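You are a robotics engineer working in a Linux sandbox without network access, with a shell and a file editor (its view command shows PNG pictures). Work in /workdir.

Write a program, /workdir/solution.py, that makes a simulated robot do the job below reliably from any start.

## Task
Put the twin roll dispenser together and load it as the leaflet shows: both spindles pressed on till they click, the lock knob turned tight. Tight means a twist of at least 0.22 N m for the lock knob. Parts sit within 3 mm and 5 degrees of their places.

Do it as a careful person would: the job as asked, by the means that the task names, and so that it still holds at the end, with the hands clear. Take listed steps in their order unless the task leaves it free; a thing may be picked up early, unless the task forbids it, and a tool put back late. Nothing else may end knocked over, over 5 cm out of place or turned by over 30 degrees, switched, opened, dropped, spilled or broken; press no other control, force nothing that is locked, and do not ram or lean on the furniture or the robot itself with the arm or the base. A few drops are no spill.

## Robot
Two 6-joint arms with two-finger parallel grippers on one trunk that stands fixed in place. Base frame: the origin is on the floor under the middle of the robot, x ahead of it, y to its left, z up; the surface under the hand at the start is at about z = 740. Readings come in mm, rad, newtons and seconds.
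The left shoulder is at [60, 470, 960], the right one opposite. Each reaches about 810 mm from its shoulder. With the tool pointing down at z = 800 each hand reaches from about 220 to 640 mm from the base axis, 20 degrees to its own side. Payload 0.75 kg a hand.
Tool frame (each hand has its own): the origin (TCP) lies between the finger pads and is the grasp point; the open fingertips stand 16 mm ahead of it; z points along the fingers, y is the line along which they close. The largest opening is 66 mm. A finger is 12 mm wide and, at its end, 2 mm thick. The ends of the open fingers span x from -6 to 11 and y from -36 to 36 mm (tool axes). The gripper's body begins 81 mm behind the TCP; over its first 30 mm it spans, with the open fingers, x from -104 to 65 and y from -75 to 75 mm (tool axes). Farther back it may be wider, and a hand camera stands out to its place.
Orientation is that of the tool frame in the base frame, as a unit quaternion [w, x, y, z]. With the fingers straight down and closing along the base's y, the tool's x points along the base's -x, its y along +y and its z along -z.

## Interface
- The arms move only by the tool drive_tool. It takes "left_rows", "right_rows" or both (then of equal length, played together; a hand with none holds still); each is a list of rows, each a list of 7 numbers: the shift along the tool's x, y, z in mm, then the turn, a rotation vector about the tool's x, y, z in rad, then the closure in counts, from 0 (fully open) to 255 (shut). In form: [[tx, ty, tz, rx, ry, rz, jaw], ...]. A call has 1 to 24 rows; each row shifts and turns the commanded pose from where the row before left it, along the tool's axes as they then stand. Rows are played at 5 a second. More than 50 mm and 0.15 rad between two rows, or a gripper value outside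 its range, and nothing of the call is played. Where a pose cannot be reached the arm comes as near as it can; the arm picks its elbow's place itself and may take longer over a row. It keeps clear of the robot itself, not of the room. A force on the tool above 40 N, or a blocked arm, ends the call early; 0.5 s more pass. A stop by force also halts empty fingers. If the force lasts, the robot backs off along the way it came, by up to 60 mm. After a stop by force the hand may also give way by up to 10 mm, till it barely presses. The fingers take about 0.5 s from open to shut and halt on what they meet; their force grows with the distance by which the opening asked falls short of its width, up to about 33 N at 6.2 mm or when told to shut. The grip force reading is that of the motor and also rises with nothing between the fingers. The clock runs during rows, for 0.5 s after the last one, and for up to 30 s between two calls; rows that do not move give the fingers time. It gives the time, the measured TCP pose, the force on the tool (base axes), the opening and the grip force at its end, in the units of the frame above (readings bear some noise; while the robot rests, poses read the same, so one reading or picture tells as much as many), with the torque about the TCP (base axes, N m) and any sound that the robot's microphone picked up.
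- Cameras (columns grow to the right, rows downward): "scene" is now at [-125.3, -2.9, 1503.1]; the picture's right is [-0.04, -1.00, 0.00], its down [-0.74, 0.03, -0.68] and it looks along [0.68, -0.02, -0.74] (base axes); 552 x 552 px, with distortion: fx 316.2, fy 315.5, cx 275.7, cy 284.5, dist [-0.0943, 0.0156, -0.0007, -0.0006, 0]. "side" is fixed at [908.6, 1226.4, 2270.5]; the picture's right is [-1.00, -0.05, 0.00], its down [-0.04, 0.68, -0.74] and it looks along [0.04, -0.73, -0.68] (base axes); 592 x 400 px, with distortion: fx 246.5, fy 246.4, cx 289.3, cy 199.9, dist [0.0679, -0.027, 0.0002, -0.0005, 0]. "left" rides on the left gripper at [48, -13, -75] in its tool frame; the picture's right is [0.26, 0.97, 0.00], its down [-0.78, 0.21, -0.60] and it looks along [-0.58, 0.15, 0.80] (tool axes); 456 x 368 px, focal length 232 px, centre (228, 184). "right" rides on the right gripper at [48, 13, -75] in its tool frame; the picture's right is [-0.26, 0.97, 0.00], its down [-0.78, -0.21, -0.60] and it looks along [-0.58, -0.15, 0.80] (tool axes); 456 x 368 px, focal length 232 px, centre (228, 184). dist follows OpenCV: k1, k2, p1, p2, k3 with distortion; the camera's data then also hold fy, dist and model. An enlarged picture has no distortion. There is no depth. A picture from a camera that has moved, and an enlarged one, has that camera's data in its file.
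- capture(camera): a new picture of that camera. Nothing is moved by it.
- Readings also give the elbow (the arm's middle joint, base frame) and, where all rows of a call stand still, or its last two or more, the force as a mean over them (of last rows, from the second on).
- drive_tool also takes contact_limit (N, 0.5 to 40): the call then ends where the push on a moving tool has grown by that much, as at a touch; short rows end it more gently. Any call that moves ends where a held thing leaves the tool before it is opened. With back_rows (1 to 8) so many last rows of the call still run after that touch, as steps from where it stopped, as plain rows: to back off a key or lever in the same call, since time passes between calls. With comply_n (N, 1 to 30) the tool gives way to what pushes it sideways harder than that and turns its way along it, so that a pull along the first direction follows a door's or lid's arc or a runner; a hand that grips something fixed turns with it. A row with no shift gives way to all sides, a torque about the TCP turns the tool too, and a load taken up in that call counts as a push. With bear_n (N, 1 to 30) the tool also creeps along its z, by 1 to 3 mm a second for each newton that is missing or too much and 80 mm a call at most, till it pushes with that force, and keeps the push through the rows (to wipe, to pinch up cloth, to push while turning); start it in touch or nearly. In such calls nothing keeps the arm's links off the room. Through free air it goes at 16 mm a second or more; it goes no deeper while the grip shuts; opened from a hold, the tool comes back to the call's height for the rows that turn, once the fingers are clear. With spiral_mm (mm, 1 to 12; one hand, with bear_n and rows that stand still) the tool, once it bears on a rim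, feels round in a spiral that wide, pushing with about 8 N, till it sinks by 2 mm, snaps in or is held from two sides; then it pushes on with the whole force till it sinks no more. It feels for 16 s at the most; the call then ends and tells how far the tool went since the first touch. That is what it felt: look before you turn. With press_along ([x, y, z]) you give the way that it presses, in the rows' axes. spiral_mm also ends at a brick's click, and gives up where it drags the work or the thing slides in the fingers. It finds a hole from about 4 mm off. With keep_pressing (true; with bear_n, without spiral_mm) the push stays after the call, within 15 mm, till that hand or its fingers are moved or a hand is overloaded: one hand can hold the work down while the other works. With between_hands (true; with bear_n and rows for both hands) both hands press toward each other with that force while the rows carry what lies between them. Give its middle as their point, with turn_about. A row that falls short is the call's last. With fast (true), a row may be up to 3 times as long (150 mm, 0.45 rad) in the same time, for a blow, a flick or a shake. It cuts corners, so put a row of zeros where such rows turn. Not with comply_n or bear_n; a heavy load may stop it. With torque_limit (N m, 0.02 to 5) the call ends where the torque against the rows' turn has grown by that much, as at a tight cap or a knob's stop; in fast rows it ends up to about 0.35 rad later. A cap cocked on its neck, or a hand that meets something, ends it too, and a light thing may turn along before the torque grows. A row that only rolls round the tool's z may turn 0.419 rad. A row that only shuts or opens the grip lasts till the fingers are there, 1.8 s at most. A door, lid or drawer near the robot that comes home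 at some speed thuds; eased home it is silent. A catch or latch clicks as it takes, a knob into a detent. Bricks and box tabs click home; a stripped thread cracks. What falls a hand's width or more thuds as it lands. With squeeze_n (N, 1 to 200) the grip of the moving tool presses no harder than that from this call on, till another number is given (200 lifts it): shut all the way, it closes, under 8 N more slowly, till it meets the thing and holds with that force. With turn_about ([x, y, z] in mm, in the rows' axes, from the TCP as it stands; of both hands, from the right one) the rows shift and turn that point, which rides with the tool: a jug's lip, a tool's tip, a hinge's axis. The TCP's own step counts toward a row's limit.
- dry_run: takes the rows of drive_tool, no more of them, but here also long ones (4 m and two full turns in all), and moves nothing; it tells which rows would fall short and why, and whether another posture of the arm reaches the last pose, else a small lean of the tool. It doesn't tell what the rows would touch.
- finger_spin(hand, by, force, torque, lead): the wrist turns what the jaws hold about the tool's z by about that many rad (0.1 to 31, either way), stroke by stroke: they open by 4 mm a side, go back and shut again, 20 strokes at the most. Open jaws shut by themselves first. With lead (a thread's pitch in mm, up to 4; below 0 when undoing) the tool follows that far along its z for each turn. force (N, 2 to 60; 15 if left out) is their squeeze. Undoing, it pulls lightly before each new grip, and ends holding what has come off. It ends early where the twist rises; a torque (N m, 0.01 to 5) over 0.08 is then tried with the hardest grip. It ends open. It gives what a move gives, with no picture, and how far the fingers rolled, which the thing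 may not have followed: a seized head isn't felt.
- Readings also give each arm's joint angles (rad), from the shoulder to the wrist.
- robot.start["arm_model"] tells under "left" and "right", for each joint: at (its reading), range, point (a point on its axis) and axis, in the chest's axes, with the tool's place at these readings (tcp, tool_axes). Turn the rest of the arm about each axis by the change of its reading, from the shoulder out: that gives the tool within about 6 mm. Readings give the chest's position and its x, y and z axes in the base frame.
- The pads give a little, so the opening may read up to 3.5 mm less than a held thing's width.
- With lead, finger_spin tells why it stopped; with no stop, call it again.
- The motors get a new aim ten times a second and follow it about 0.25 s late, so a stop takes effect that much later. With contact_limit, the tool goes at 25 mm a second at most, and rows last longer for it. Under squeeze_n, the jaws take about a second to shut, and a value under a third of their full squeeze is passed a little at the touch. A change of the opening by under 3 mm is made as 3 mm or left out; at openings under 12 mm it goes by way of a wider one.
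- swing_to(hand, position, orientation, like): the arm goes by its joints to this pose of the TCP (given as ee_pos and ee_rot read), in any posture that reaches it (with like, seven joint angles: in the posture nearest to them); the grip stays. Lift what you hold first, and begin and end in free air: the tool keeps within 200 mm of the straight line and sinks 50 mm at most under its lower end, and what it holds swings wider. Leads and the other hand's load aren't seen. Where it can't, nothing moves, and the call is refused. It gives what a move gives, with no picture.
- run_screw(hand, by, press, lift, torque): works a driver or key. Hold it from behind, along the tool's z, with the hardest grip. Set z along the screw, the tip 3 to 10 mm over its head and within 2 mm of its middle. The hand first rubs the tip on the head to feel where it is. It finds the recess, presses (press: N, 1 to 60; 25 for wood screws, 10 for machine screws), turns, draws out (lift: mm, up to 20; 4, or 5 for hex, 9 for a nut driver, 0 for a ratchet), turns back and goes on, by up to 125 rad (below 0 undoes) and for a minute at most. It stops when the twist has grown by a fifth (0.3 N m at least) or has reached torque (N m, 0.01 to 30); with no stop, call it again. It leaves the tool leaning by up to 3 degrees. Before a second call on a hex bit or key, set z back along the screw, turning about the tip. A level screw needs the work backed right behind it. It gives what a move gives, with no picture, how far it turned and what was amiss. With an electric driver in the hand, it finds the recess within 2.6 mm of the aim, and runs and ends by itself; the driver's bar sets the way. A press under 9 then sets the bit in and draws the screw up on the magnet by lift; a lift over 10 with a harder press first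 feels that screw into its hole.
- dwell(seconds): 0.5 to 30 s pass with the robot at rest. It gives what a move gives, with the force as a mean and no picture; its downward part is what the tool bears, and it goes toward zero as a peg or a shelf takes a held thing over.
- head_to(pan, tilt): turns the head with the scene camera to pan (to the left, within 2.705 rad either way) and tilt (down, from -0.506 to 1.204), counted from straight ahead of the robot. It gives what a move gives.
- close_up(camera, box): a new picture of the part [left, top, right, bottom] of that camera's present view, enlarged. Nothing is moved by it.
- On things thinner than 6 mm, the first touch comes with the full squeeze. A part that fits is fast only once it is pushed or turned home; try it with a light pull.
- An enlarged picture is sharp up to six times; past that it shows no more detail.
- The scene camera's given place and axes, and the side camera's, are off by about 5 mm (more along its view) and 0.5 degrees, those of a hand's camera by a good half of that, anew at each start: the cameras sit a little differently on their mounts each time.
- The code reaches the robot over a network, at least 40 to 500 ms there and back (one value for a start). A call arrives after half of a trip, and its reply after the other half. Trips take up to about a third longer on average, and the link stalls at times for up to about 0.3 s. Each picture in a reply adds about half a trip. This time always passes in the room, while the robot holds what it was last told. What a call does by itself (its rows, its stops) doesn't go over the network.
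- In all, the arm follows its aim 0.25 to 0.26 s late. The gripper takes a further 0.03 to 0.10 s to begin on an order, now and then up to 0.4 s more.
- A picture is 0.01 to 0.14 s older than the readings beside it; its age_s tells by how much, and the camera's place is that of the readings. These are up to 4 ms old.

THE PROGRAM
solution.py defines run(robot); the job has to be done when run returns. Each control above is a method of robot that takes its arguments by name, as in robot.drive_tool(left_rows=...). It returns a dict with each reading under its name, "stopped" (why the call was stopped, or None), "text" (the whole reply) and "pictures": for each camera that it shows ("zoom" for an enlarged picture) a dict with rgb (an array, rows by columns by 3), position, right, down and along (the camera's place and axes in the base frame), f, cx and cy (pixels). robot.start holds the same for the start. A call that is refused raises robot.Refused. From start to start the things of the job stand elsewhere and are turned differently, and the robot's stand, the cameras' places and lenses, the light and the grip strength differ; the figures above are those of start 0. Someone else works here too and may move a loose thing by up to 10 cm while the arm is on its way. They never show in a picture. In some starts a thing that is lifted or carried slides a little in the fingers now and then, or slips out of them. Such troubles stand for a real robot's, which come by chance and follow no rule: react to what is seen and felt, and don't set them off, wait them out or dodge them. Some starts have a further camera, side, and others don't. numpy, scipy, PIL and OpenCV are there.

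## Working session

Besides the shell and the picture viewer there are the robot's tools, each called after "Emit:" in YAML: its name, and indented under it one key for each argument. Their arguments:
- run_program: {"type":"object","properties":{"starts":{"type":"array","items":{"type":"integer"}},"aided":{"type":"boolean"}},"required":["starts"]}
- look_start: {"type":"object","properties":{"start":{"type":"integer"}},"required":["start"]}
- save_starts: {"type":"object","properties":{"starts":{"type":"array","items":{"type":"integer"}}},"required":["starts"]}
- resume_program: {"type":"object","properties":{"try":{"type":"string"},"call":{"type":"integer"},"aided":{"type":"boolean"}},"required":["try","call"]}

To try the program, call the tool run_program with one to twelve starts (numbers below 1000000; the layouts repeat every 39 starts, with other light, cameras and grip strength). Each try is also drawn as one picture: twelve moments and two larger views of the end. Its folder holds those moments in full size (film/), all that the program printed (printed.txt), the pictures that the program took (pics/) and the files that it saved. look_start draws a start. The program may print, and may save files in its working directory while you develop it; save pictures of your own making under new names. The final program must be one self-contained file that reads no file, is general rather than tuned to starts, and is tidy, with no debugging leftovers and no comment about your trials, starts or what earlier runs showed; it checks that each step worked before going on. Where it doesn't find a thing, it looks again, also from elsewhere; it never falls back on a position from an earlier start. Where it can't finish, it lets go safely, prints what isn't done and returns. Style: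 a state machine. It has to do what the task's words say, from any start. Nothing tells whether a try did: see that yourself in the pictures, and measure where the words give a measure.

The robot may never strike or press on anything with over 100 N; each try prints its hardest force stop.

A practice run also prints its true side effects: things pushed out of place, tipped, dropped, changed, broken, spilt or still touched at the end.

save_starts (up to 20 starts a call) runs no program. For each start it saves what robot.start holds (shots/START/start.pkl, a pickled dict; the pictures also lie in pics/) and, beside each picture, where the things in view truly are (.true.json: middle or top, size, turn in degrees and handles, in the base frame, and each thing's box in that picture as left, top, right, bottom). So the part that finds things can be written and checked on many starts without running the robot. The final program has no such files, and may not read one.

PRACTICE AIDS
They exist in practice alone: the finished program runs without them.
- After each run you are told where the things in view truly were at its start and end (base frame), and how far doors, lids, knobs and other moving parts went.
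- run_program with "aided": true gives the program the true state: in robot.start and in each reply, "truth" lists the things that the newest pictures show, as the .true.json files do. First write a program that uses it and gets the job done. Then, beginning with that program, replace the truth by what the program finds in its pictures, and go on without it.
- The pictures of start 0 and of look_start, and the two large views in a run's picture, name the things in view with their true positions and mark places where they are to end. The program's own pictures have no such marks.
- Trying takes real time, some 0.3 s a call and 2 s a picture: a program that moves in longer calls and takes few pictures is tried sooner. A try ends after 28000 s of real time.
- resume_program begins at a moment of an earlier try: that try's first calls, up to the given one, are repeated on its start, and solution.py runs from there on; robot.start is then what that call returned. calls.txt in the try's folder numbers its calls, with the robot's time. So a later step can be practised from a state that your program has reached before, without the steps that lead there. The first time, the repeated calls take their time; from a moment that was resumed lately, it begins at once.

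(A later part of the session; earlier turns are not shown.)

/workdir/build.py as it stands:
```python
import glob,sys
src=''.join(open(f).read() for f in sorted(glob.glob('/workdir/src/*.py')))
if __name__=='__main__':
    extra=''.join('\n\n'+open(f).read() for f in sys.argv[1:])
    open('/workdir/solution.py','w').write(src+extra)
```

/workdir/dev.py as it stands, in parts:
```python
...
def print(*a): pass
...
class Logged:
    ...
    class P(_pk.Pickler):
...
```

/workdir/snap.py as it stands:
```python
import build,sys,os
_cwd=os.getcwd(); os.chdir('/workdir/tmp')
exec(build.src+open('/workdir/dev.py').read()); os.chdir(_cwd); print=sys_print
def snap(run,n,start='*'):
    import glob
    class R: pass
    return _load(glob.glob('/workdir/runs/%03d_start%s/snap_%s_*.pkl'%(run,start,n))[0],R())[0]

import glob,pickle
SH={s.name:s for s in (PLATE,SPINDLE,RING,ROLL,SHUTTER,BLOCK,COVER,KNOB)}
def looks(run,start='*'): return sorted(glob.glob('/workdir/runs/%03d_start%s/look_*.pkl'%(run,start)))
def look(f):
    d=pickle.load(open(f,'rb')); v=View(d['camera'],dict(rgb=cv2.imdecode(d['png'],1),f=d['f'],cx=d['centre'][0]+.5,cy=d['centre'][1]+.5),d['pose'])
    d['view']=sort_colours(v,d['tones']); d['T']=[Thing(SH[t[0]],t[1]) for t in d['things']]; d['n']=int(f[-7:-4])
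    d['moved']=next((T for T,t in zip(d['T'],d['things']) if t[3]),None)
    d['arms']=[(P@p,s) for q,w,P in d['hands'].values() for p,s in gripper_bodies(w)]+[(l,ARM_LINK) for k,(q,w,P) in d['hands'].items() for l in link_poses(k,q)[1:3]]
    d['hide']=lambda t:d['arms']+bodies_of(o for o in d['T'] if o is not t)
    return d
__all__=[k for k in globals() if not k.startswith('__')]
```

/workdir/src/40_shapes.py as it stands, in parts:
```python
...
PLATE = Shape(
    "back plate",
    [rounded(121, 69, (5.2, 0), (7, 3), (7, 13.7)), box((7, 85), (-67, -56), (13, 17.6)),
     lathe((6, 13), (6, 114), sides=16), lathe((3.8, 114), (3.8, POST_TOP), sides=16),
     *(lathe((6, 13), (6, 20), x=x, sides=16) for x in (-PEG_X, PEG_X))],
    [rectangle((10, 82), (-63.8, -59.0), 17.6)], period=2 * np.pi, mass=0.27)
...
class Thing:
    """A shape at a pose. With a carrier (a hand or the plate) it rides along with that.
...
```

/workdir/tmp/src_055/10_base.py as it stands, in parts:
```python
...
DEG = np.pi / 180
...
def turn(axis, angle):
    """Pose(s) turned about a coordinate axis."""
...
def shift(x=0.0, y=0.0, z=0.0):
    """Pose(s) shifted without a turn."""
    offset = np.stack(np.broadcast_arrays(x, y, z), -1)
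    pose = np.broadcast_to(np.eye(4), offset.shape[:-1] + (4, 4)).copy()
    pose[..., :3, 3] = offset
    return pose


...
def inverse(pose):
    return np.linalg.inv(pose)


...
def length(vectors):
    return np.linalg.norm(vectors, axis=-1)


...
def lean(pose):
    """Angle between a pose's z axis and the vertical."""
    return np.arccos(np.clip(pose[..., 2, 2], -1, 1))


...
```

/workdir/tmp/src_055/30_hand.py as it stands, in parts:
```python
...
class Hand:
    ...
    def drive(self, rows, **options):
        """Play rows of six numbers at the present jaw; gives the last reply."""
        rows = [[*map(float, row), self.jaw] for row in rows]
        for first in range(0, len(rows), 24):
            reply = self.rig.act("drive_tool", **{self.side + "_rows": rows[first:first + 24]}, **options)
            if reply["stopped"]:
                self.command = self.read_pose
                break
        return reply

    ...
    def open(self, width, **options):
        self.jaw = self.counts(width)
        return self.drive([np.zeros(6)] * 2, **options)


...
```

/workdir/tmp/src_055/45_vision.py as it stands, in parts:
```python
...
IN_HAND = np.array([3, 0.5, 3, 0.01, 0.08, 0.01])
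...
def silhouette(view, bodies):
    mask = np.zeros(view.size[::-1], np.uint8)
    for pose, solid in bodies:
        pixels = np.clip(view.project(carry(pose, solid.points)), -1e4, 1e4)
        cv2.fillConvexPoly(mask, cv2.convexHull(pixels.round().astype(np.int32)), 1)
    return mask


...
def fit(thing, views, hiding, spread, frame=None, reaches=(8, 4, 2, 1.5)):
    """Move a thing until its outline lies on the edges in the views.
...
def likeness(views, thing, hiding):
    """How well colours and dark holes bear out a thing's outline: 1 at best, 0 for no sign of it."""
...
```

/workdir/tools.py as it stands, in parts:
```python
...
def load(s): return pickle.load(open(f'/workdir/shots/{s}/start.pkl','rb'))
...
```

View /workdir/tmp/a.png

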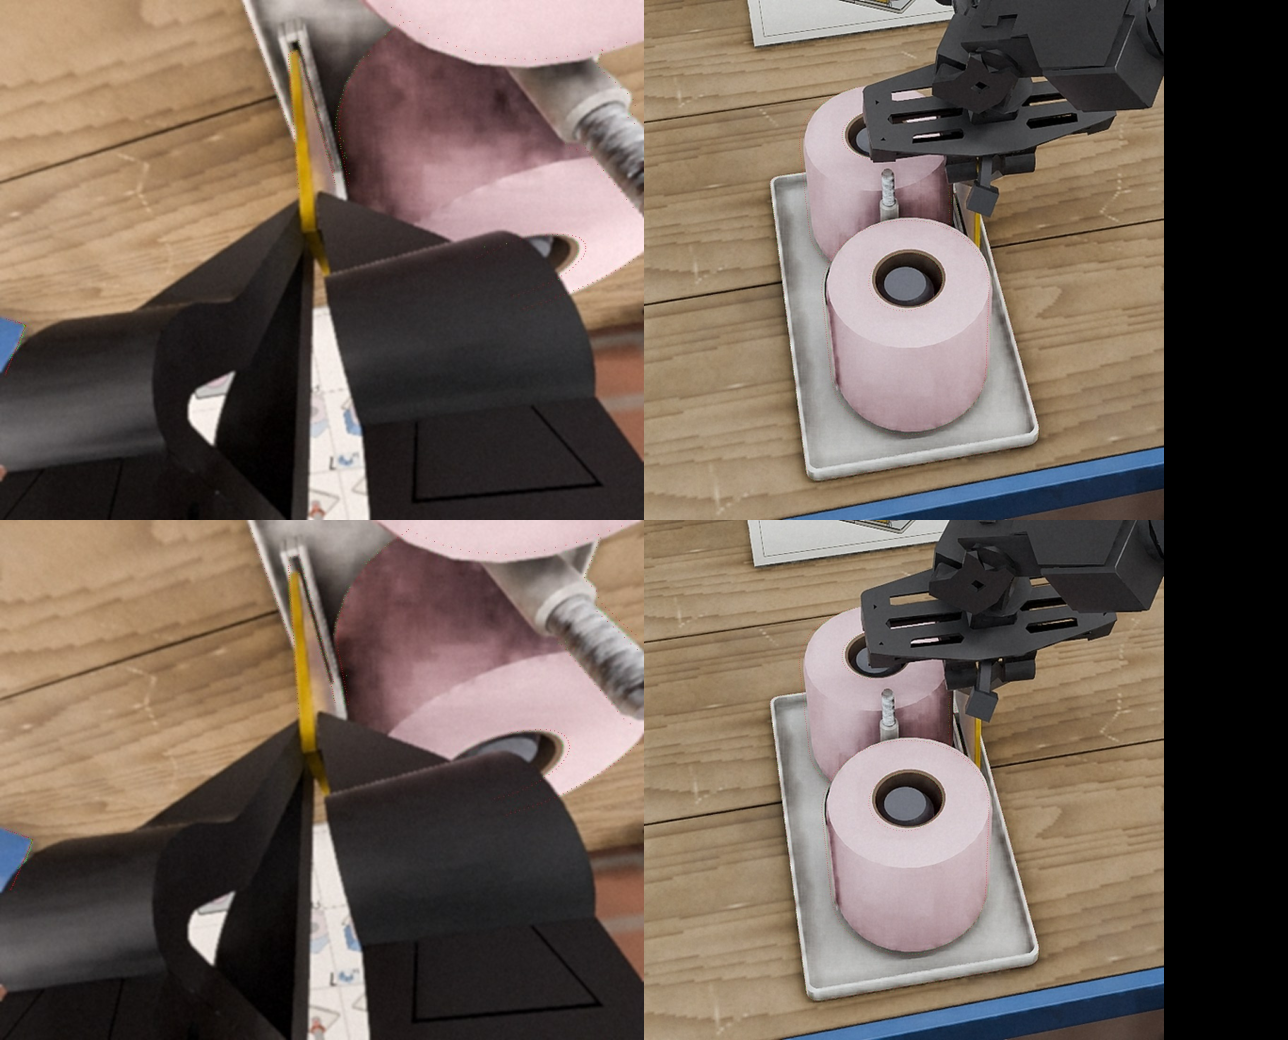

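```bash
cd /workdir && cat > an31.py <<'E'
from snap import *
import sys
# true deviation from the nominal grip at the first align look of each grip
for d0 in sorted(glob.glob('/workdir/runs/05[2-7]_start*')):
    F=sorted(glob.glob(d0+'/look_*.pkl'),key=lambda f:int(f.split('_')[-1][:-4])); prev=''; out=[]
    for f in F:
        d=pickle.load(open(f,'rb')); n=int(f.split('_')[-1][:-4])
        if d['state']=='align' and prev=='approach' and d['truth']:
            m=[t for t in d['things'] if t[3]][0]; T=Thing(SH[m[0]],m[1])
            S=[t for t in d['truth'] if KIND.get(t['name']) is T.shape]
            if S:
                t=min(S,key=lambda t:length(np.array(t['centre'])-T.middle)); e=np.array(t['centre'])-T.middle
                out.append((n,m[0][-7:],e,t['tilt']))
        prev=d['state']
    if not out: continue
    bias=np.median([o[2] for o in out],0)
    print(d0[-11:],'bias',bias.round(1),' '.join('%d %s %s t%d;'%(n,k,(e-bias).round().astype(int),t) for n,k,e,t in out if length(e-bias)>4.5 or t>4))
E
python3 an31.py | cut -c1-330
```

```text
/054_start0 bias [ 3.2 -0.4 -0.6] 69 roll [  3  -2 -20] t3; 98 ck knob [4 3 1] t0; 372 roll [ -1 -13 -14] t15;
/054_start1 bias [-3.4  4.5  0.1] 107 spindle [ 0 -1  0] t90; 279 k plate [-11  -1   1] t14;
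054_start10 bias [-0.3  1.6  0.4] 69 ke ring [-5  1 -1] t0; 124 spindle [3 1 0] t90; 239 spindle [ 4  1 -1] t90;
054_start11 bias [-5.3  2.6 -2. ] 100 spindle [ 0 -1  1] t90;
/054_start2 bias [-0.6 -0.9  0.1] 95 spindle [0 0 1] t89;
/054_start3 bias [ 2.  -1.9  0.5] 95 spindle [0 0 2] t87;
/054_start4 bias [ 2.8 -0.2  0.5] 98 spindle [ 1  1 -1] t89; 123 spindle [-2  3  0] t90; 153 k plate [-17  11   4] t24;
/054_start5 bias [-1.5 -3.7  0.1] 121 spindle [-3 -1  0] t90; 146 spindle [2 0 0] t90;
/054_start6 bias [1.1 1.2 0.1] 123 spindle [0 0 0] t90; 185 spindle [-2  0  0] t90; 430 roll [-14  -8 -21] t18; 543 cover [ 0  0 -5] t1;
/054_start7 bias [ 2.7 -0.9 -0.4] 94 spindle [-4  0  0] t90; 181 spindle [-3  0  1] t90; 358 roll [-12   2 -19] t15; 426 roll [-13   1  -5] t11;
/055_start1 bias [-2.   4.4  0.1] 
055_start10 bias [-0.9  2.   0.2] 376 roll [5 2 1] t0;
055_start11 bias [-0.3  2.9  0.1] 476 roll [ -1   3 -12] t1;
055_start13 bias [ 2.9  2.4 -0.1] 232 ke ring [ 0  0 -5] t0;
055_start14 bias [-0.7  2.6  0.2] 250 ke ring [-1  1 -6] t1;
055_start15 bias [0.6 0.3 0. ] 485 shutter [ 5 -5  0] t0;
055_start16 bias [ 2.9 -3.2 -1. ] 
055_start18 bias [0.9 1.4 0.1] 311 ke ring [ 0  0 -5] t2;
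055_start19 bias [-1.4 -2.   0.5] 
/055_start4 bias [ 3.3 -0.5  0.3] 
057_start41 bias [-1.3 -1.1 -0.3] 385 roll [ 2  0 -7] t3;
057_start42 bias [ 2.2  1.2 -0.2] 
057_start45 bias [ 1.1  1.6 -0.2] 338 roll [ 3 -4  1] t1;
057_start48 bias [-0.9 -7.9  0.3] 427 roll [-6  1  0] t0; 477 shutter [-5  2  0] t2; 565 cover [-5  1  0] t0;
057_start50 bias [-0.5  3.9 -0.7] 
057_start54 bias [-1.3 -2.6  0.2] 
057_start55 bias [ 3.4 -4.9 -0. ] 
057_start61 bias [ 4.8 -0.4 -0.1] 208 spindle [24 12 -3] t38;
057_start62 bias [-3.2  5.  -0. ] 102 spindle [-2  0 -4] t1;
057_start63 bias [ 0.9  0.6 -0.1] 
057_start72 bias [ 2.5 -1.3  0.2] 513 ck knob [ 0 -1 -6] t1;
057_start77 bias [-3.6  1.4 -0.1] 
```

```bash
cd /workdir && cat > an32.py <<'E'
from snap import *
import sys
# collect in-hand cases with truth
cases=[]
for d0 in sorted(glob.glob('/workdir/runs/05[4-7]_start*')):
    F=sorted(glob.glob(d0+'/look_*.pkl'),key=lambda f:int(f.split('_')[-1][:-4]))
    D=[(f,pickle.load(open(f,'rb'))) for f in F]
    for (f,d),(g,e) in zip(D,D[1:]):
        if d['state'] in('align','confirm_slot') and d['camera']!='scene' and e['camera']=='scene' and e['state']==d['state'] and e['truth']:
            m=[t for t in d['things'] if t[3]][0]; T=Thing(SH[m[0]],m[1]); P=Thing(PLATE,[t for t in d['things'] if t[0]=='back plate'][0][1])
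            S=[t for t in e['truth'] if KIND.get(t['name']) is T.shape]; Q=[t for t in e['truth'] if KIND.get(t['name']) is PLATE]
            if S and Q:
                t=min(S,key=lambda t:length(np.array(t['centre'])-T.middle))
                bias=(np.array(Q[0]['centre'])-P.middle)*(1,1,0)
                cases.append(dict(f=f,g=g,kind=m[0],state=d['state'],true=np.array(t['centre'])-bias,tilt=t['tilt'],prior=T.middle))
pickle.dump(cases,open('/workdir/tmp/cases.pkl','wb'))
import collections; print(collections.Counter((c['kind'],c['state']) for c in cases))
E
python3 an32.py
cat > an33.py <<'E'
from snap import *
import sys
cases=[c for c in pickle.load(open('/workdir/tmp/cases.pkl','rb')) if c['kind']==sys.argv[1]]
out=[]
for c in cases[::int(sys.argv[2])]:
    d,e=look(c['f']),look(c['g']); views=[d['view'],e['view']]; T=d['moved']; hide=d['hide'](T); H=d['hands'][d['camera']][2]
    before=inverse(H)@T.pose; R=[]
    for slide,swing in itertools.product((-7,0,7,10),(0,-12,12,-24,24)):
        T.pose=shift(z=-slide)@H@turn(Y,swing*DEG)@before
        sup,seen=fit(T,views,hide,IN_HAND,frame=H); lk=likeness(views,T,hide)
        cov=[float((v.colours[T.shape]*silhouette(v,T.bodies)).sum()) for v in views]
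        R.append(dict(slide=slide,swing=swing,sup=sup,lk=lk,seen=seen,cov=cov,mid=T.middle,tilt=lean(T.pose)/DEG))
    out.append((c,R))
pickle.dump(out,open('/workdir/tmp/fits_%s.pkl'%sys.argv[1][-5:],'wb'))
E
time python3 an33.py shutter 1
```

```text
Counter({('spindle', 'align'): 138, ('roll', 'align'): 134, ('brake ring', 'align'): 117, ('shutter', 'align'): 69, ('lock knob', 'align'): 51, ('cover', 'align'): 45, ('shutter', 'confirm_slot'): 30, ('back plate', 'align'): 13})
real	2m22.958s
user	2m21.543s
sys	0m0.695s
```

```bash
cd /workdir && cat > an34.py <<'E'
import pickle,sys,numpy as np
np.set_printoptions(precision=1,suppress=True,linewidth=200)
out=pickle.load(open('tmp/fits_%s.pkl'%sys.argv[1],'rb'))
def old(R):
    f=[]
    for r in R:
        if r['slide'] not in(0,10): continue
        s=(r['sup']+r['lk'])/2; f.append((s-.18*bool(r['swing'])-.1*bool(r['slide']),r))
        if s>.65: break
    return max(f,key=lambda e:e[0])[1]
def new(w,slides=(0,10),early=9):
    def g(R):
        R=[r for r in R if r['slide'] in slides]
        if (R[0]['sup']+R[0]['lk'])/2>early: return R[0]
        top=np.max([r['cov'] for r in R],0)+1e-6
        return max(R,key=lambda r:(r['sup']+r['lk'])/2+w*(r['cov']/top)[0]-.18*bool(r['swing'])-.1*bool(r['slide']))
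    return g
V=dict(old=old,all=new(0),w05=new(.5),w1=new(1),w2=new(2),w1e=new(1,early=.65),w1s=new(1,(0,7,-7)))
E={k:np.array([np.linalg.norm(g(R)['mid']-c['true']) for c,R in out]) for k,g in V.items()}
for k,e in E.items(): print(k,np.percentile(e,(50,75,90,95,100)),(e>4).sum())
for i,(c,R) in enumerate(out):
    if max(e[i] for e in E.values())>4:
        r=old(R); print(c['f'][14:].replace('_start','_').replace('/look',''),c['state'][:5],'t',c['tilt'],'prior',c['prior']-c['true'],'old',r['mid']-c['true'],np.array([e[i] for e in E.values()]))
E
python3 an34.py utter
```

```text
old [ 1.3  2.4  4.3  8.4 12.1] 13
all [ 1.3  2.7  5.5  9.3 19. ] 16
w05 [ 1.3  2.5  4.5  8.6 12.1] 14
w1 [ 1.2  2.4  4.   5.2 11.8] 11
w2 [ 1.2  2.4  4.1  8.6 18.4] 12
w1e [ 1.2  2.4  4.   5.2 11.8] 11
w1s [ 1.2  2.4  4.2  7.3 26.5] 11
055_10_418.pkl align t 0 prior [0.5 1.3 0.9] old [-0.2  1.2  1.1] [ 1.6  1.6  1.6  1.6 18.4  1.6 26.5]
055_11_568.pkl confi t 0 prior [ 1.2  3.9 -0.1] old [1.2 3.9 0.1] [4.1 4.1 4.1 4.1 4.1 4.1 4.1]
055_15_493.pkl align t 1 prior [ 0.8 -0.5  1.2] old [ 1.  -0.6 -0.8] [1.4 8.9 1.4 1.4 1.4 1.4 1.4]
055_4_460.pkl align t 0 prior [-0.6  0.7  0.5] old [ 0.   0.4 -0.7] [0.8 8.9 0.8 0.8 0.8 0.8 0.8]
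055_4_467.pkl align t 1 prior [-1.5  1.  -0.2] old [-1.8  0.9 -0.6] [ 2.1 10.  10.   2.1  2.1  2.1  2.1]
057_41_482.pkl confi t 1 prior [ 3.2  3.5 -0.5] old [ 3.1  3.5 -0.3] [4.7 4.7 4.7 4.7 4.7 4.7 4.7]
057_48_487.pkl align t 3 prior [ 1.  -0.6 -3.6] old [ 2.  -0.4 -4.5] [4.9 4.9 4.9 4.9 4.9 4.9 2.1]
057_48_498.pkl confi t 4 prior [ 0.7 -4.  -3.4] old [ 4.7 -4.1 -4.4] [7.6 7.6 7.6 7.6 8.9 7.6 5.5]
057_55_461.pkl align t 1 prior [0.5 0.3 1.4] old [ 0.9  0.2 -8.3] [8.4 8.4 8.4 1.  1.  1.  1. ]
057_55_464.pkl align t 1 prior [ 0.8  0.7 -8.8] old [ 1.7  0.5 -8.3] [ 8.5 19.   8.5  8.5  8.5  8.5  8.5]
057_55_478.pkl confi t 1 prior [ 2.3  0.8 -7.5] old [-1.   0.5 -9.1] [9.2 9.2 9.2 9.2 9.2 9.2 9.2]
057_55_496.pkl align t 0 prior [ 1.8  0.3 -2.2] old [  2.9   0.3 -11.7] [12.1 12.1 12.1  3.2  3.2  3.2  3.2]
057_55_500.pkl align t 2 prior [  2.1   0.4 -12.2] old [  3.5   0.2 -11. ] [11.6 11.6 11.6 11.6 11.6 11.6 11.6]
057_55_511.pkl confi t 1 prior [  2.9  -0.  -11.3] old [  1.4  -0.1 -11.8] [11.8 11.8 11.8 11.8 11.8 11.8  5. ]
057_63_529.pkl align t 0 prior [-5.  -0.1  0.1] old [-4.3 -0.2  1.1] [4.4 4.4 4.4 4.4 4.4 4.4 4.4]
057_63_537.pkl align t 1 prior [-4.3 -0.1  0.8] old [-3.7 -0.1  0.2] [ 3.7  3.7  3.7  3.7  3.7  3.7 24.7]
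057_63_574.pkl align t 2 prior [-4.  -0.4 -1. ] old [-3.8 -0.3 -2.1] [4.3 4.3 4.3 4.3 4.3 4.3 7.2]
057_63_587.pkl confi t 3 prior [-2.  -0.6 -2. ] old [ 2.  -0.6 -3.5] [4.  4.  4.  4.  4.  4.  3.9]
```

```bash
cd /workdir && for f in runs/0[45]*/calls.log; do grep -H -i "left the\|leaves\|no longer\|slipped\|out of the" $f | cut -c1-230; done | sed 's/runs.//;s/calls.log://;s/drive_tool//' | head -30; grep -h "TROUBLE" runs/05[4-7]*/trace.txt | sed 's/[0-9.]\+//g' | cut -c1-90 | sort | uniq -c | sort -rn
```

```text
054_start0/187 327.1  left {} p[612.7, 91.9, 864.0] F[0.6, -0.7, -0.1] w0.0 g22.6 stopped in row 8 (left hand): the held thing left the tool; the commanded pose is now the measured one ['stopped in row 8 (
054_start0/374 668.3  left {} p[555.9, 437.8, 866.1] F[3.1, -0.1, 0.7] w11.5 g0.1 stopped in row 24 (left hand): the held thing left the tool; the commanded pose is now the measured one ['stopped in row 24
054_start2/462 831.1  right {} p[619.7, -429.7, 910.9] F[-0.9, 0.9, 0.6] w0.0 g20.7 stopped in row 6 (right hand): the held thing left the tool; the commanded pose is now the measured one ['stopped in row 
054_start2/480 870.7  right {} p[602.2, -328.6, 938.4] F[5.6, 1.3, 1.8] w0.0 g20.5 stopped in row 11 (right hand): the held thing left the tool; the commanded pose is now the measured one ['stopped in row 
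054_start6/338 592.7  left {} p[604.2, 329.0, 880.5] F[4.9, -1.6, 1.1] w0.4 g0.1 stopped in row 8 (left hand): the held thing left the tool; the commanded pose is now the measured one ['stopped in row 8 (l
054_start7/360 712.4  left {} p[533.8, 453.1, 868.7] F[1.4, 0.0, 2.5] w15.8 g0.0 stopped in row 24 (left hand): the held thing left the tool; the commanded pose is now the measured one ['stopped in row 24 
055_start14/116 216.2  right {} p[561.4, -166.6, 912.8] F[-0.4, -0.8, -0.3] w0.0 g25.9 stopped in row 7 (right hand): the held thing left the tool; the commanded pose is now the measured one ['stopped in r
057_start41/120 205.9  right {} p[566.5, -95.4, 985.8] F[4.7, 3.1, 2.0] w0.0 g25.9 stopped in row 10 (right hand): the held thing left the tool; the commanded pose is now the measured one ['stopped in row 
057_start54/191 369.4  left {} p[447.9, 127.6, 865.5] F[0.0, 0.5, 2.2] w0.0 g25.4 stopped in row 5 (left hand): the held thing left the tool; the commanded pose is now the measured one ['stopped in row 5 (
     78 TROUBLE the back plate is no longer where it was
     73 TROUBLE there is no way for the left hand
     38 TROUBLE there is no way for the right hand
     35 TROUBLE there is no way to fit the spindle
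     18 TROUBLE the shutter does not show
     14 TROUBLE the left hand was stopped: stopped in row  (left hand): the force on the tool pass
     10 TROUBLE the right hand was stopped: stopped in row  (right hand): the force on the tool pa
      5 TROUBLE the shutter does not stand in its slot
      5 TROUBLE the left hand was stopped: stopped in row  (left hand): the held thing left the to
      4 TROUBLE the spindle is no longer where it was
      4 TROUBLE the right hand was stopped: stopped in row  (right hand): the held thing left the 
      3 TROUBLE there is no way to fit the cover
      2 TROUBLE the spindle does not find its way on
      2 TROUBLE the roll does not show in the hand
      1 TROUBLE the shutter does not sit in its place
      1 TROUBLE the shutter does not find its slot
      1 TROUBLE the right arm does not reach
      1 TROUBLE the left arm does not reach
      1 TROUBLE the brake ring is no longer where it was
      1 TROUBLE the back plate does not show in the hand
```

```bash
cd /workdir && export OMP_NUM_THREADS=1 OPENBLAS_NUM_THREADS=1; (python3 an33.py roll 2; python3 an33.py "lock knob" 2; python3 an33.py cover 3) & (python3 an33.py spindle 2; python3 an33.py "brake ring" 3) ; wait; for k in roll indle " ring" " knob" cover; do echo "== $k"; python3 an34.py "$k" | cut -c1-170 | head -16; done
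```

```text
== roll
old [ 1.9  4.5  6.7  8.3 22.1] 19
all [ 1.9  4.5  6.7  8.3 22.1] 19
w05 [ 1.9  4.5  6.7  8.3 22.1] 19
w1 [ 1.9  4.5  6.7  8.3 22.1] 19
w2 [ 1.9  4.5  6.7  8.3 22.1] 19
w1e [ 1.9  4.5  6.7  8.3 22.1] 19
w1s [ 1.9  4.7  6.7  8.3 22.1] 20
054_0_372.pkl align t 15 prior [ 0.6 13.5 14.8] old [3.9 9.6 4.9] [11.4 11.4 11.4 11.4 11.4 11.4 11.4]
054_10_433.pkl align t 0 prior [-1.8 -0.1 -0.6] old [ 2.   3.3 -4.9] [6.2 6.2 6.2 6.2 6.2 6.2 6.2]
054_11_072.pkl align t 2 prior [5.3 0.9 4.3] old [6.5 0.9 0.6] [6.6 6.6 6.6 6.6 6.6 6.6 6.6]
054_2_305.pkl align t 0 prior [ 1.1  0.2 -0.6] old [2.8 0.6 2.6] [3.9 3.9 3.9 3.9 3.9 3.9 6.7]
054_2_317.pkl align t 2 prior [ 4.4  0.3 -3.2] old [ 6.5  0.7 -1.4] [6.7 6.7 6.7 6.7 6.7 6.7 6.7]
054_2_384.pkl align t 3 prior [ 3.3  0.7 -4.4] old [ 4.6  1.  -4.5] [6.5 6.5 6.5 6.5 6.5 6.5 6.5]
054_6_430.pkl align t 18 prior [13.2  8.  21.1] old [14.4  6.6  6.9] [17.2 17.2 17.2 17.2 17.2 17.2 17.2]
054_7_358.pkl align t 15 prior [12.1 -2.  19. ] old [11.5  0.9 18.9] [22.1 22.1 22.1 22.1 22.1 22.1 22.1]
054_7_429.pkl align t 3 prior [ 5.   3.5 -0.6] old [ 4.3  1.4 -1.1] [4.7 4.7 4.7 4.7 4.7 4.7 4.7]
== indle
old [ 0.9  1.3  2.5  3.5 10.9] 3
all [ 0.9  1.3  2.5  3.5 10.9] 3
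w05 [ 0.9  1.3  2.5  3.5 10.9] 3
w1 [ 0.9  1.3  2.5  3.5 10.9] 3
w2 [ 0.9  1.3  2.5  3.5 10.9] 3
w1e [ 0.9  1.3  2.5  3.5 10.9] 3
w1s [ 0.9  1.3  2.5  3.5 10.9] 3
054_11_100.pkl align t 90 prior [5.6 2.3 0.7] old [5.6 1.7 0.6] [5.9 5.9 5.9 5.9 5.9 5.9 5.9]
057_61_211.pkl align t 31 prior [-16.9  -9.6  -5.1] old [-8.  -5.  -5.4] [10.9 10.9 10.9 10.9 10.9 10.9 10.9]
057_61_222.pkl align t 13 prior [-7.3 -4.3 -2.3] old [-7.1 -3.7 -2.6] [8.4 8.4 8.4 8.4 8.4 8.4 8.4]
==  ring
old [0.7 1.  1.4 1.5 4.4] 1
all [0.7 1.  1.4 1.5 4.4] 1
w05 [0.7 1.  1.4 1.5 4.4] 1
w1 [0.7 1.  1.4 1.5 4.4] 1
w2 [0.7 1.  1.3 1.5 4.4] 1
w1e [0.7 1.  1.4 1.5 4.4] 1
w1s [0.7 1.  1.3 1.5 4.4] 1
054_10_069.pkl align t 0 prior [4.4 0.3 0.2] old [ 4.3  0.4 -0.3] [4.4 4.4 4.4 4.4 4.4 4.4 4.4]
==  knob
old [1.3 1.8 2.4 3.4 4. ] 0
all [1.3 1.8 2.4 3.4 4. ] 0
w05 [1.3 1.8 2.4 3.4 4. ] 0
w1 [1.3 1.8 2.4 3.4 4. ] 0
w2 [1.3 1.8 2.4 3.4 4. ] 0
w1e [1.3 1.8 2.4 3.4 4. ] 0
w1s [1.3 1.8 2.4 3.4 4. ] 0
== cover
old [1.1 1.7 2.7 2.8 2.9] 0
all [1.1 1.7 2.7 2.8 2.9] 0
w05 [1.1 1.7 2.7 2.8 2.9] 0
w1 [1.1 1.7 2.7 2.8 2.9] 0
w2 [1.1 1.7 2.7 2.8 2.9] 0
w1e [1.1 1.7 2.7 2.8 2.9] 0
w1s [1.1 1.7 2.7 2.8 2.9] 0
```

```bash
cd /workdir && awk '/approach back plate/{f=1} f{print}' runs/057_start42/trace.txt | grep -v "   fit" | cut -c1-130 | head -60; sed -n '/^9[0-9] /p;/^10[0-9] /p' runs/057_start42/calls.log | cut -c1-150
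```

```text
83 142s approach back plate left spot [420. 465.] cost 18.0 pitch 54->54 rise 0
88 164s grip
    w 6.70
93 174s transport
   ! 94 stopped in row 15 (left hand): the force on the tool passed its limit at 40 N (the readings are from after the stop); the 
TROUBLE the left hand was stopped: stopped in row 15 (left hand): the force on the tool passed its limit at 40 N (the readings are
94 178s recover
94 178s survey
   ! 95 stopped in row 13 (left hand): the force on the tool passed its limit at 40 N (the readings are from after the stop); the 
TROUBLE the left hand was stopped: stopped in row 13 (left hand): the force on the tool passed its limit at 40 N (the readings are
95 182s recover
95 182s survey
   ! 96 stopped in row 14 (left hand): the force on the tool passed its limit at 40 N (the readings are from after the stop); the 
TROUBLE the left hand was stopped: stopped in row 14 (left hand): the force on the tool passed its limit at 40 N (the readings are
96 185s recover
96 185s survey
   ! 97 stopped in row 17 (left hand): the force on the tool passed its limit at 40 N (the readings are from after the stop); the 
TROUBLE the left hand was stopped: stopped in row 17 (left hand): the force on the tool passed its limit at 40 N (the readings are
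97 190s recover
97 190s survey
   ! 98 stopped in row 16 (left hand): the force on the tool passed its limit at 40 N (the readings are from after the stop); the 
TROUBLE the left hand was stopped: stopped in row 16 (left hand): the force on the tool passed its limit at 40 N (the readings are
98 194s recover
98 194s survey
   ! 99 stopped in row 16 (left hand): the force on the tool passed its limit at 40 N (the readings are from after the stop); the 
TROUBLE the left hand was stopped: stopped in row 16 (left hand): the force on the tool passed its limit at 40 N (the readings are
99 198s recover
99 198s survey
   ! 100 stopped in row 16 (left hand): the force on the tool passed its limit at 40 N (the readings are from after the stop); the
TROUBLE the left hand was stopped: stopped in row 16 (left hand): the force on the tool passed its limit at 40 N (the readings are
100 202s recover
100 202s survey
   ! 101 stopped in row 17 (left hand): the force on the tool passed its limit at 40 N (the readings are from after the stop); the
TROUBLE the left hand was stopped: stopped in row 17 (left hand): the force on the tool passed its limit at 40 N (the readings are
101 206s recover
101 206s survey
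   ! 102 stopped in row 16 (left hand): the force on the tool passed its limit at 40 N (the readings are from after the stop); the
TROUBLE the left hand was stopped: stopped in row 16 (left hand): the force on the tool passed its limit at 40 N (the readings are
102 210s recover
102 210s survey
   ! 103  stops so far: 9, the hardest at 40 N
   ! 104  stops so far: 9, the hardest at 40 N
   ! 105  stops so far: 9, the hardest at 40 N
   ! 106  stops so far: 9, the hardest at 40 N
110 230s check
110 230s choose
110 230s transport
   ! 111  stops so far: 9, the hardest at 40 N
   ! 112  stops so far: 9, the hardest at 40 N
   ! 113  stops so far: 9, the hardest at 40 N
113 248s lower
   ! 114  stops so far: 9, the hardest at 40 N
    114 p0 to 13 rel [-1.8  4.2  9.7] [0.9 0.3 0.1] F [-1.14, 0.94, -0.51] w 6.70
   ! 115  stops so far: 9, the hardest at 40 N
    115 p0 to 1 rel [-4.   4.   0.7] [ 0.6  0.4 -0.3] F [0.12, 0.69, 0.88] w 6.70
   ! 116  stops so far: 9, the hardest at 40 N
    116 p0 to -2 rel [-5.4  3.4  0.2] [ 0.5  0.6 -0.2] F [-1.13, -0.32, 3.42] w 6.70
   ! 117  stops so far: 9, the hardest at 40 N
    117 p5 to -2 rel [-5.8  3.1  0.2] [ 0.3  0.7 -0.2] F [-1.28, -0.17, 5.53] w 6.70
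   ! 118  stops so far: 9, the hardest at 40 N
90 169.3 drive_tool left {} p[585.4, -60.9, 900.4] F[-5.5, 5.5, 1.2] w35.6 g0.0  
91 171.1 drive_tool left {} p[587.0, -60.9, 889.3] F[0.1, -0.2, 2.2] w35.6 g0.0  
92 172.7 drive_tool left {} p[586.9, -61.0, 885.7] F[-0.1, -0.6, 2.4] w35.6 g0.0  
93 174.2 drive_tool left {'squeeze_n': 200.0} p[586.6, -61.4, 885.3] F[-1.9, 1.2, 4.0] w6.7 g32.9  
94 177.9 drive_tool left {} p[583.3, -58.3, 885.8] F[-2.4, 2.3, -1.2] w6.7 g33.1 stopped in row 15 (left hand): the force on the tool passed its limit
95 181.5 drive_tool left {} p[582.4, -57.9, 892.8] F[-1.4, 1.1, -1.2] w6.7 g32.0 stopped in row 13 (left hand): the force on the tool passed its limit
96 185.2 drive_tool left {} p[581.0, -56.1, 899.0] F[5.4, -5.2, -1.5] w6.7 g33.2 stopped in row 14 (left hand): the force on the tool passed its limit
97 189.6 drive_tool left {} p[580.2, -52.5, 908.8] F[5.5, -5.0, -1.0] w6.7 g33.1 stopped in row 17 (left hand): the force on the tool passed its limit
98 193.6 drive_tool left {} p[576.9, -49.9, 919.5] F[4.9, -4.9, -1.0] w6.7 g33.0 stopped in row 16 (left hand): the force on the tool passed its limit
99 197.8 drive_tool left {} p[574.3, -47.0, 936.5] F[-8.4, 8.3, -2.7] w6.7 g32.9 stopped in row 16 (left hand): the force on the tool passed its limit
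100 202.1 drive_tool left {} p[570.3, -43.0, 958.5] F[7.6, -6.5, -1.5] w6.7 g32.8 stopped in row 16 (left hand): the force on the tool passed its limi
101 206.4 drive_tool left {} p[566.7, -38.1, 970.2] F[-6.9, 7.1, -3.1] w6.7 g33.0 stopped in row 17 (left hand): the force on the tool passed its limi
102 210.5 drive_tool left {} p[565.5, -27.3, 971.6] F[-6.7, 6.8, -3.4] w6.7 g32.7 stopped in row 16 (left hand): the force on the tool passed its limi
103 216.3 drive_tool left {} p[591.3, 29.6, 1017.4] F[14.6, -12.3, 0.3] w6.7 g33.3  ['stops so far: 9, the hardest at 40 N']
104 222.0 drive_tool left {} p[682.9, 288.4, 1072.1] F[7.3, -1.3, -2.8] w6.7 g32.9  ['stops so far: 9, the hardest at 40 N']
105 227.6 drive_tool left {} p[754.5, 444.9, 1028.7] F[-15.0, -0.2, -6.6] w6.7 g32.6  ['stops so far: 9, the hardest at 40 N']
106 230.0 drive_tool left {} p[763.9, 450.4, 1017.7] F[-12.7, -0.8, -4.3] w6.7 g32.9  ['stops so far: 9, the hardest at 40 N']
```

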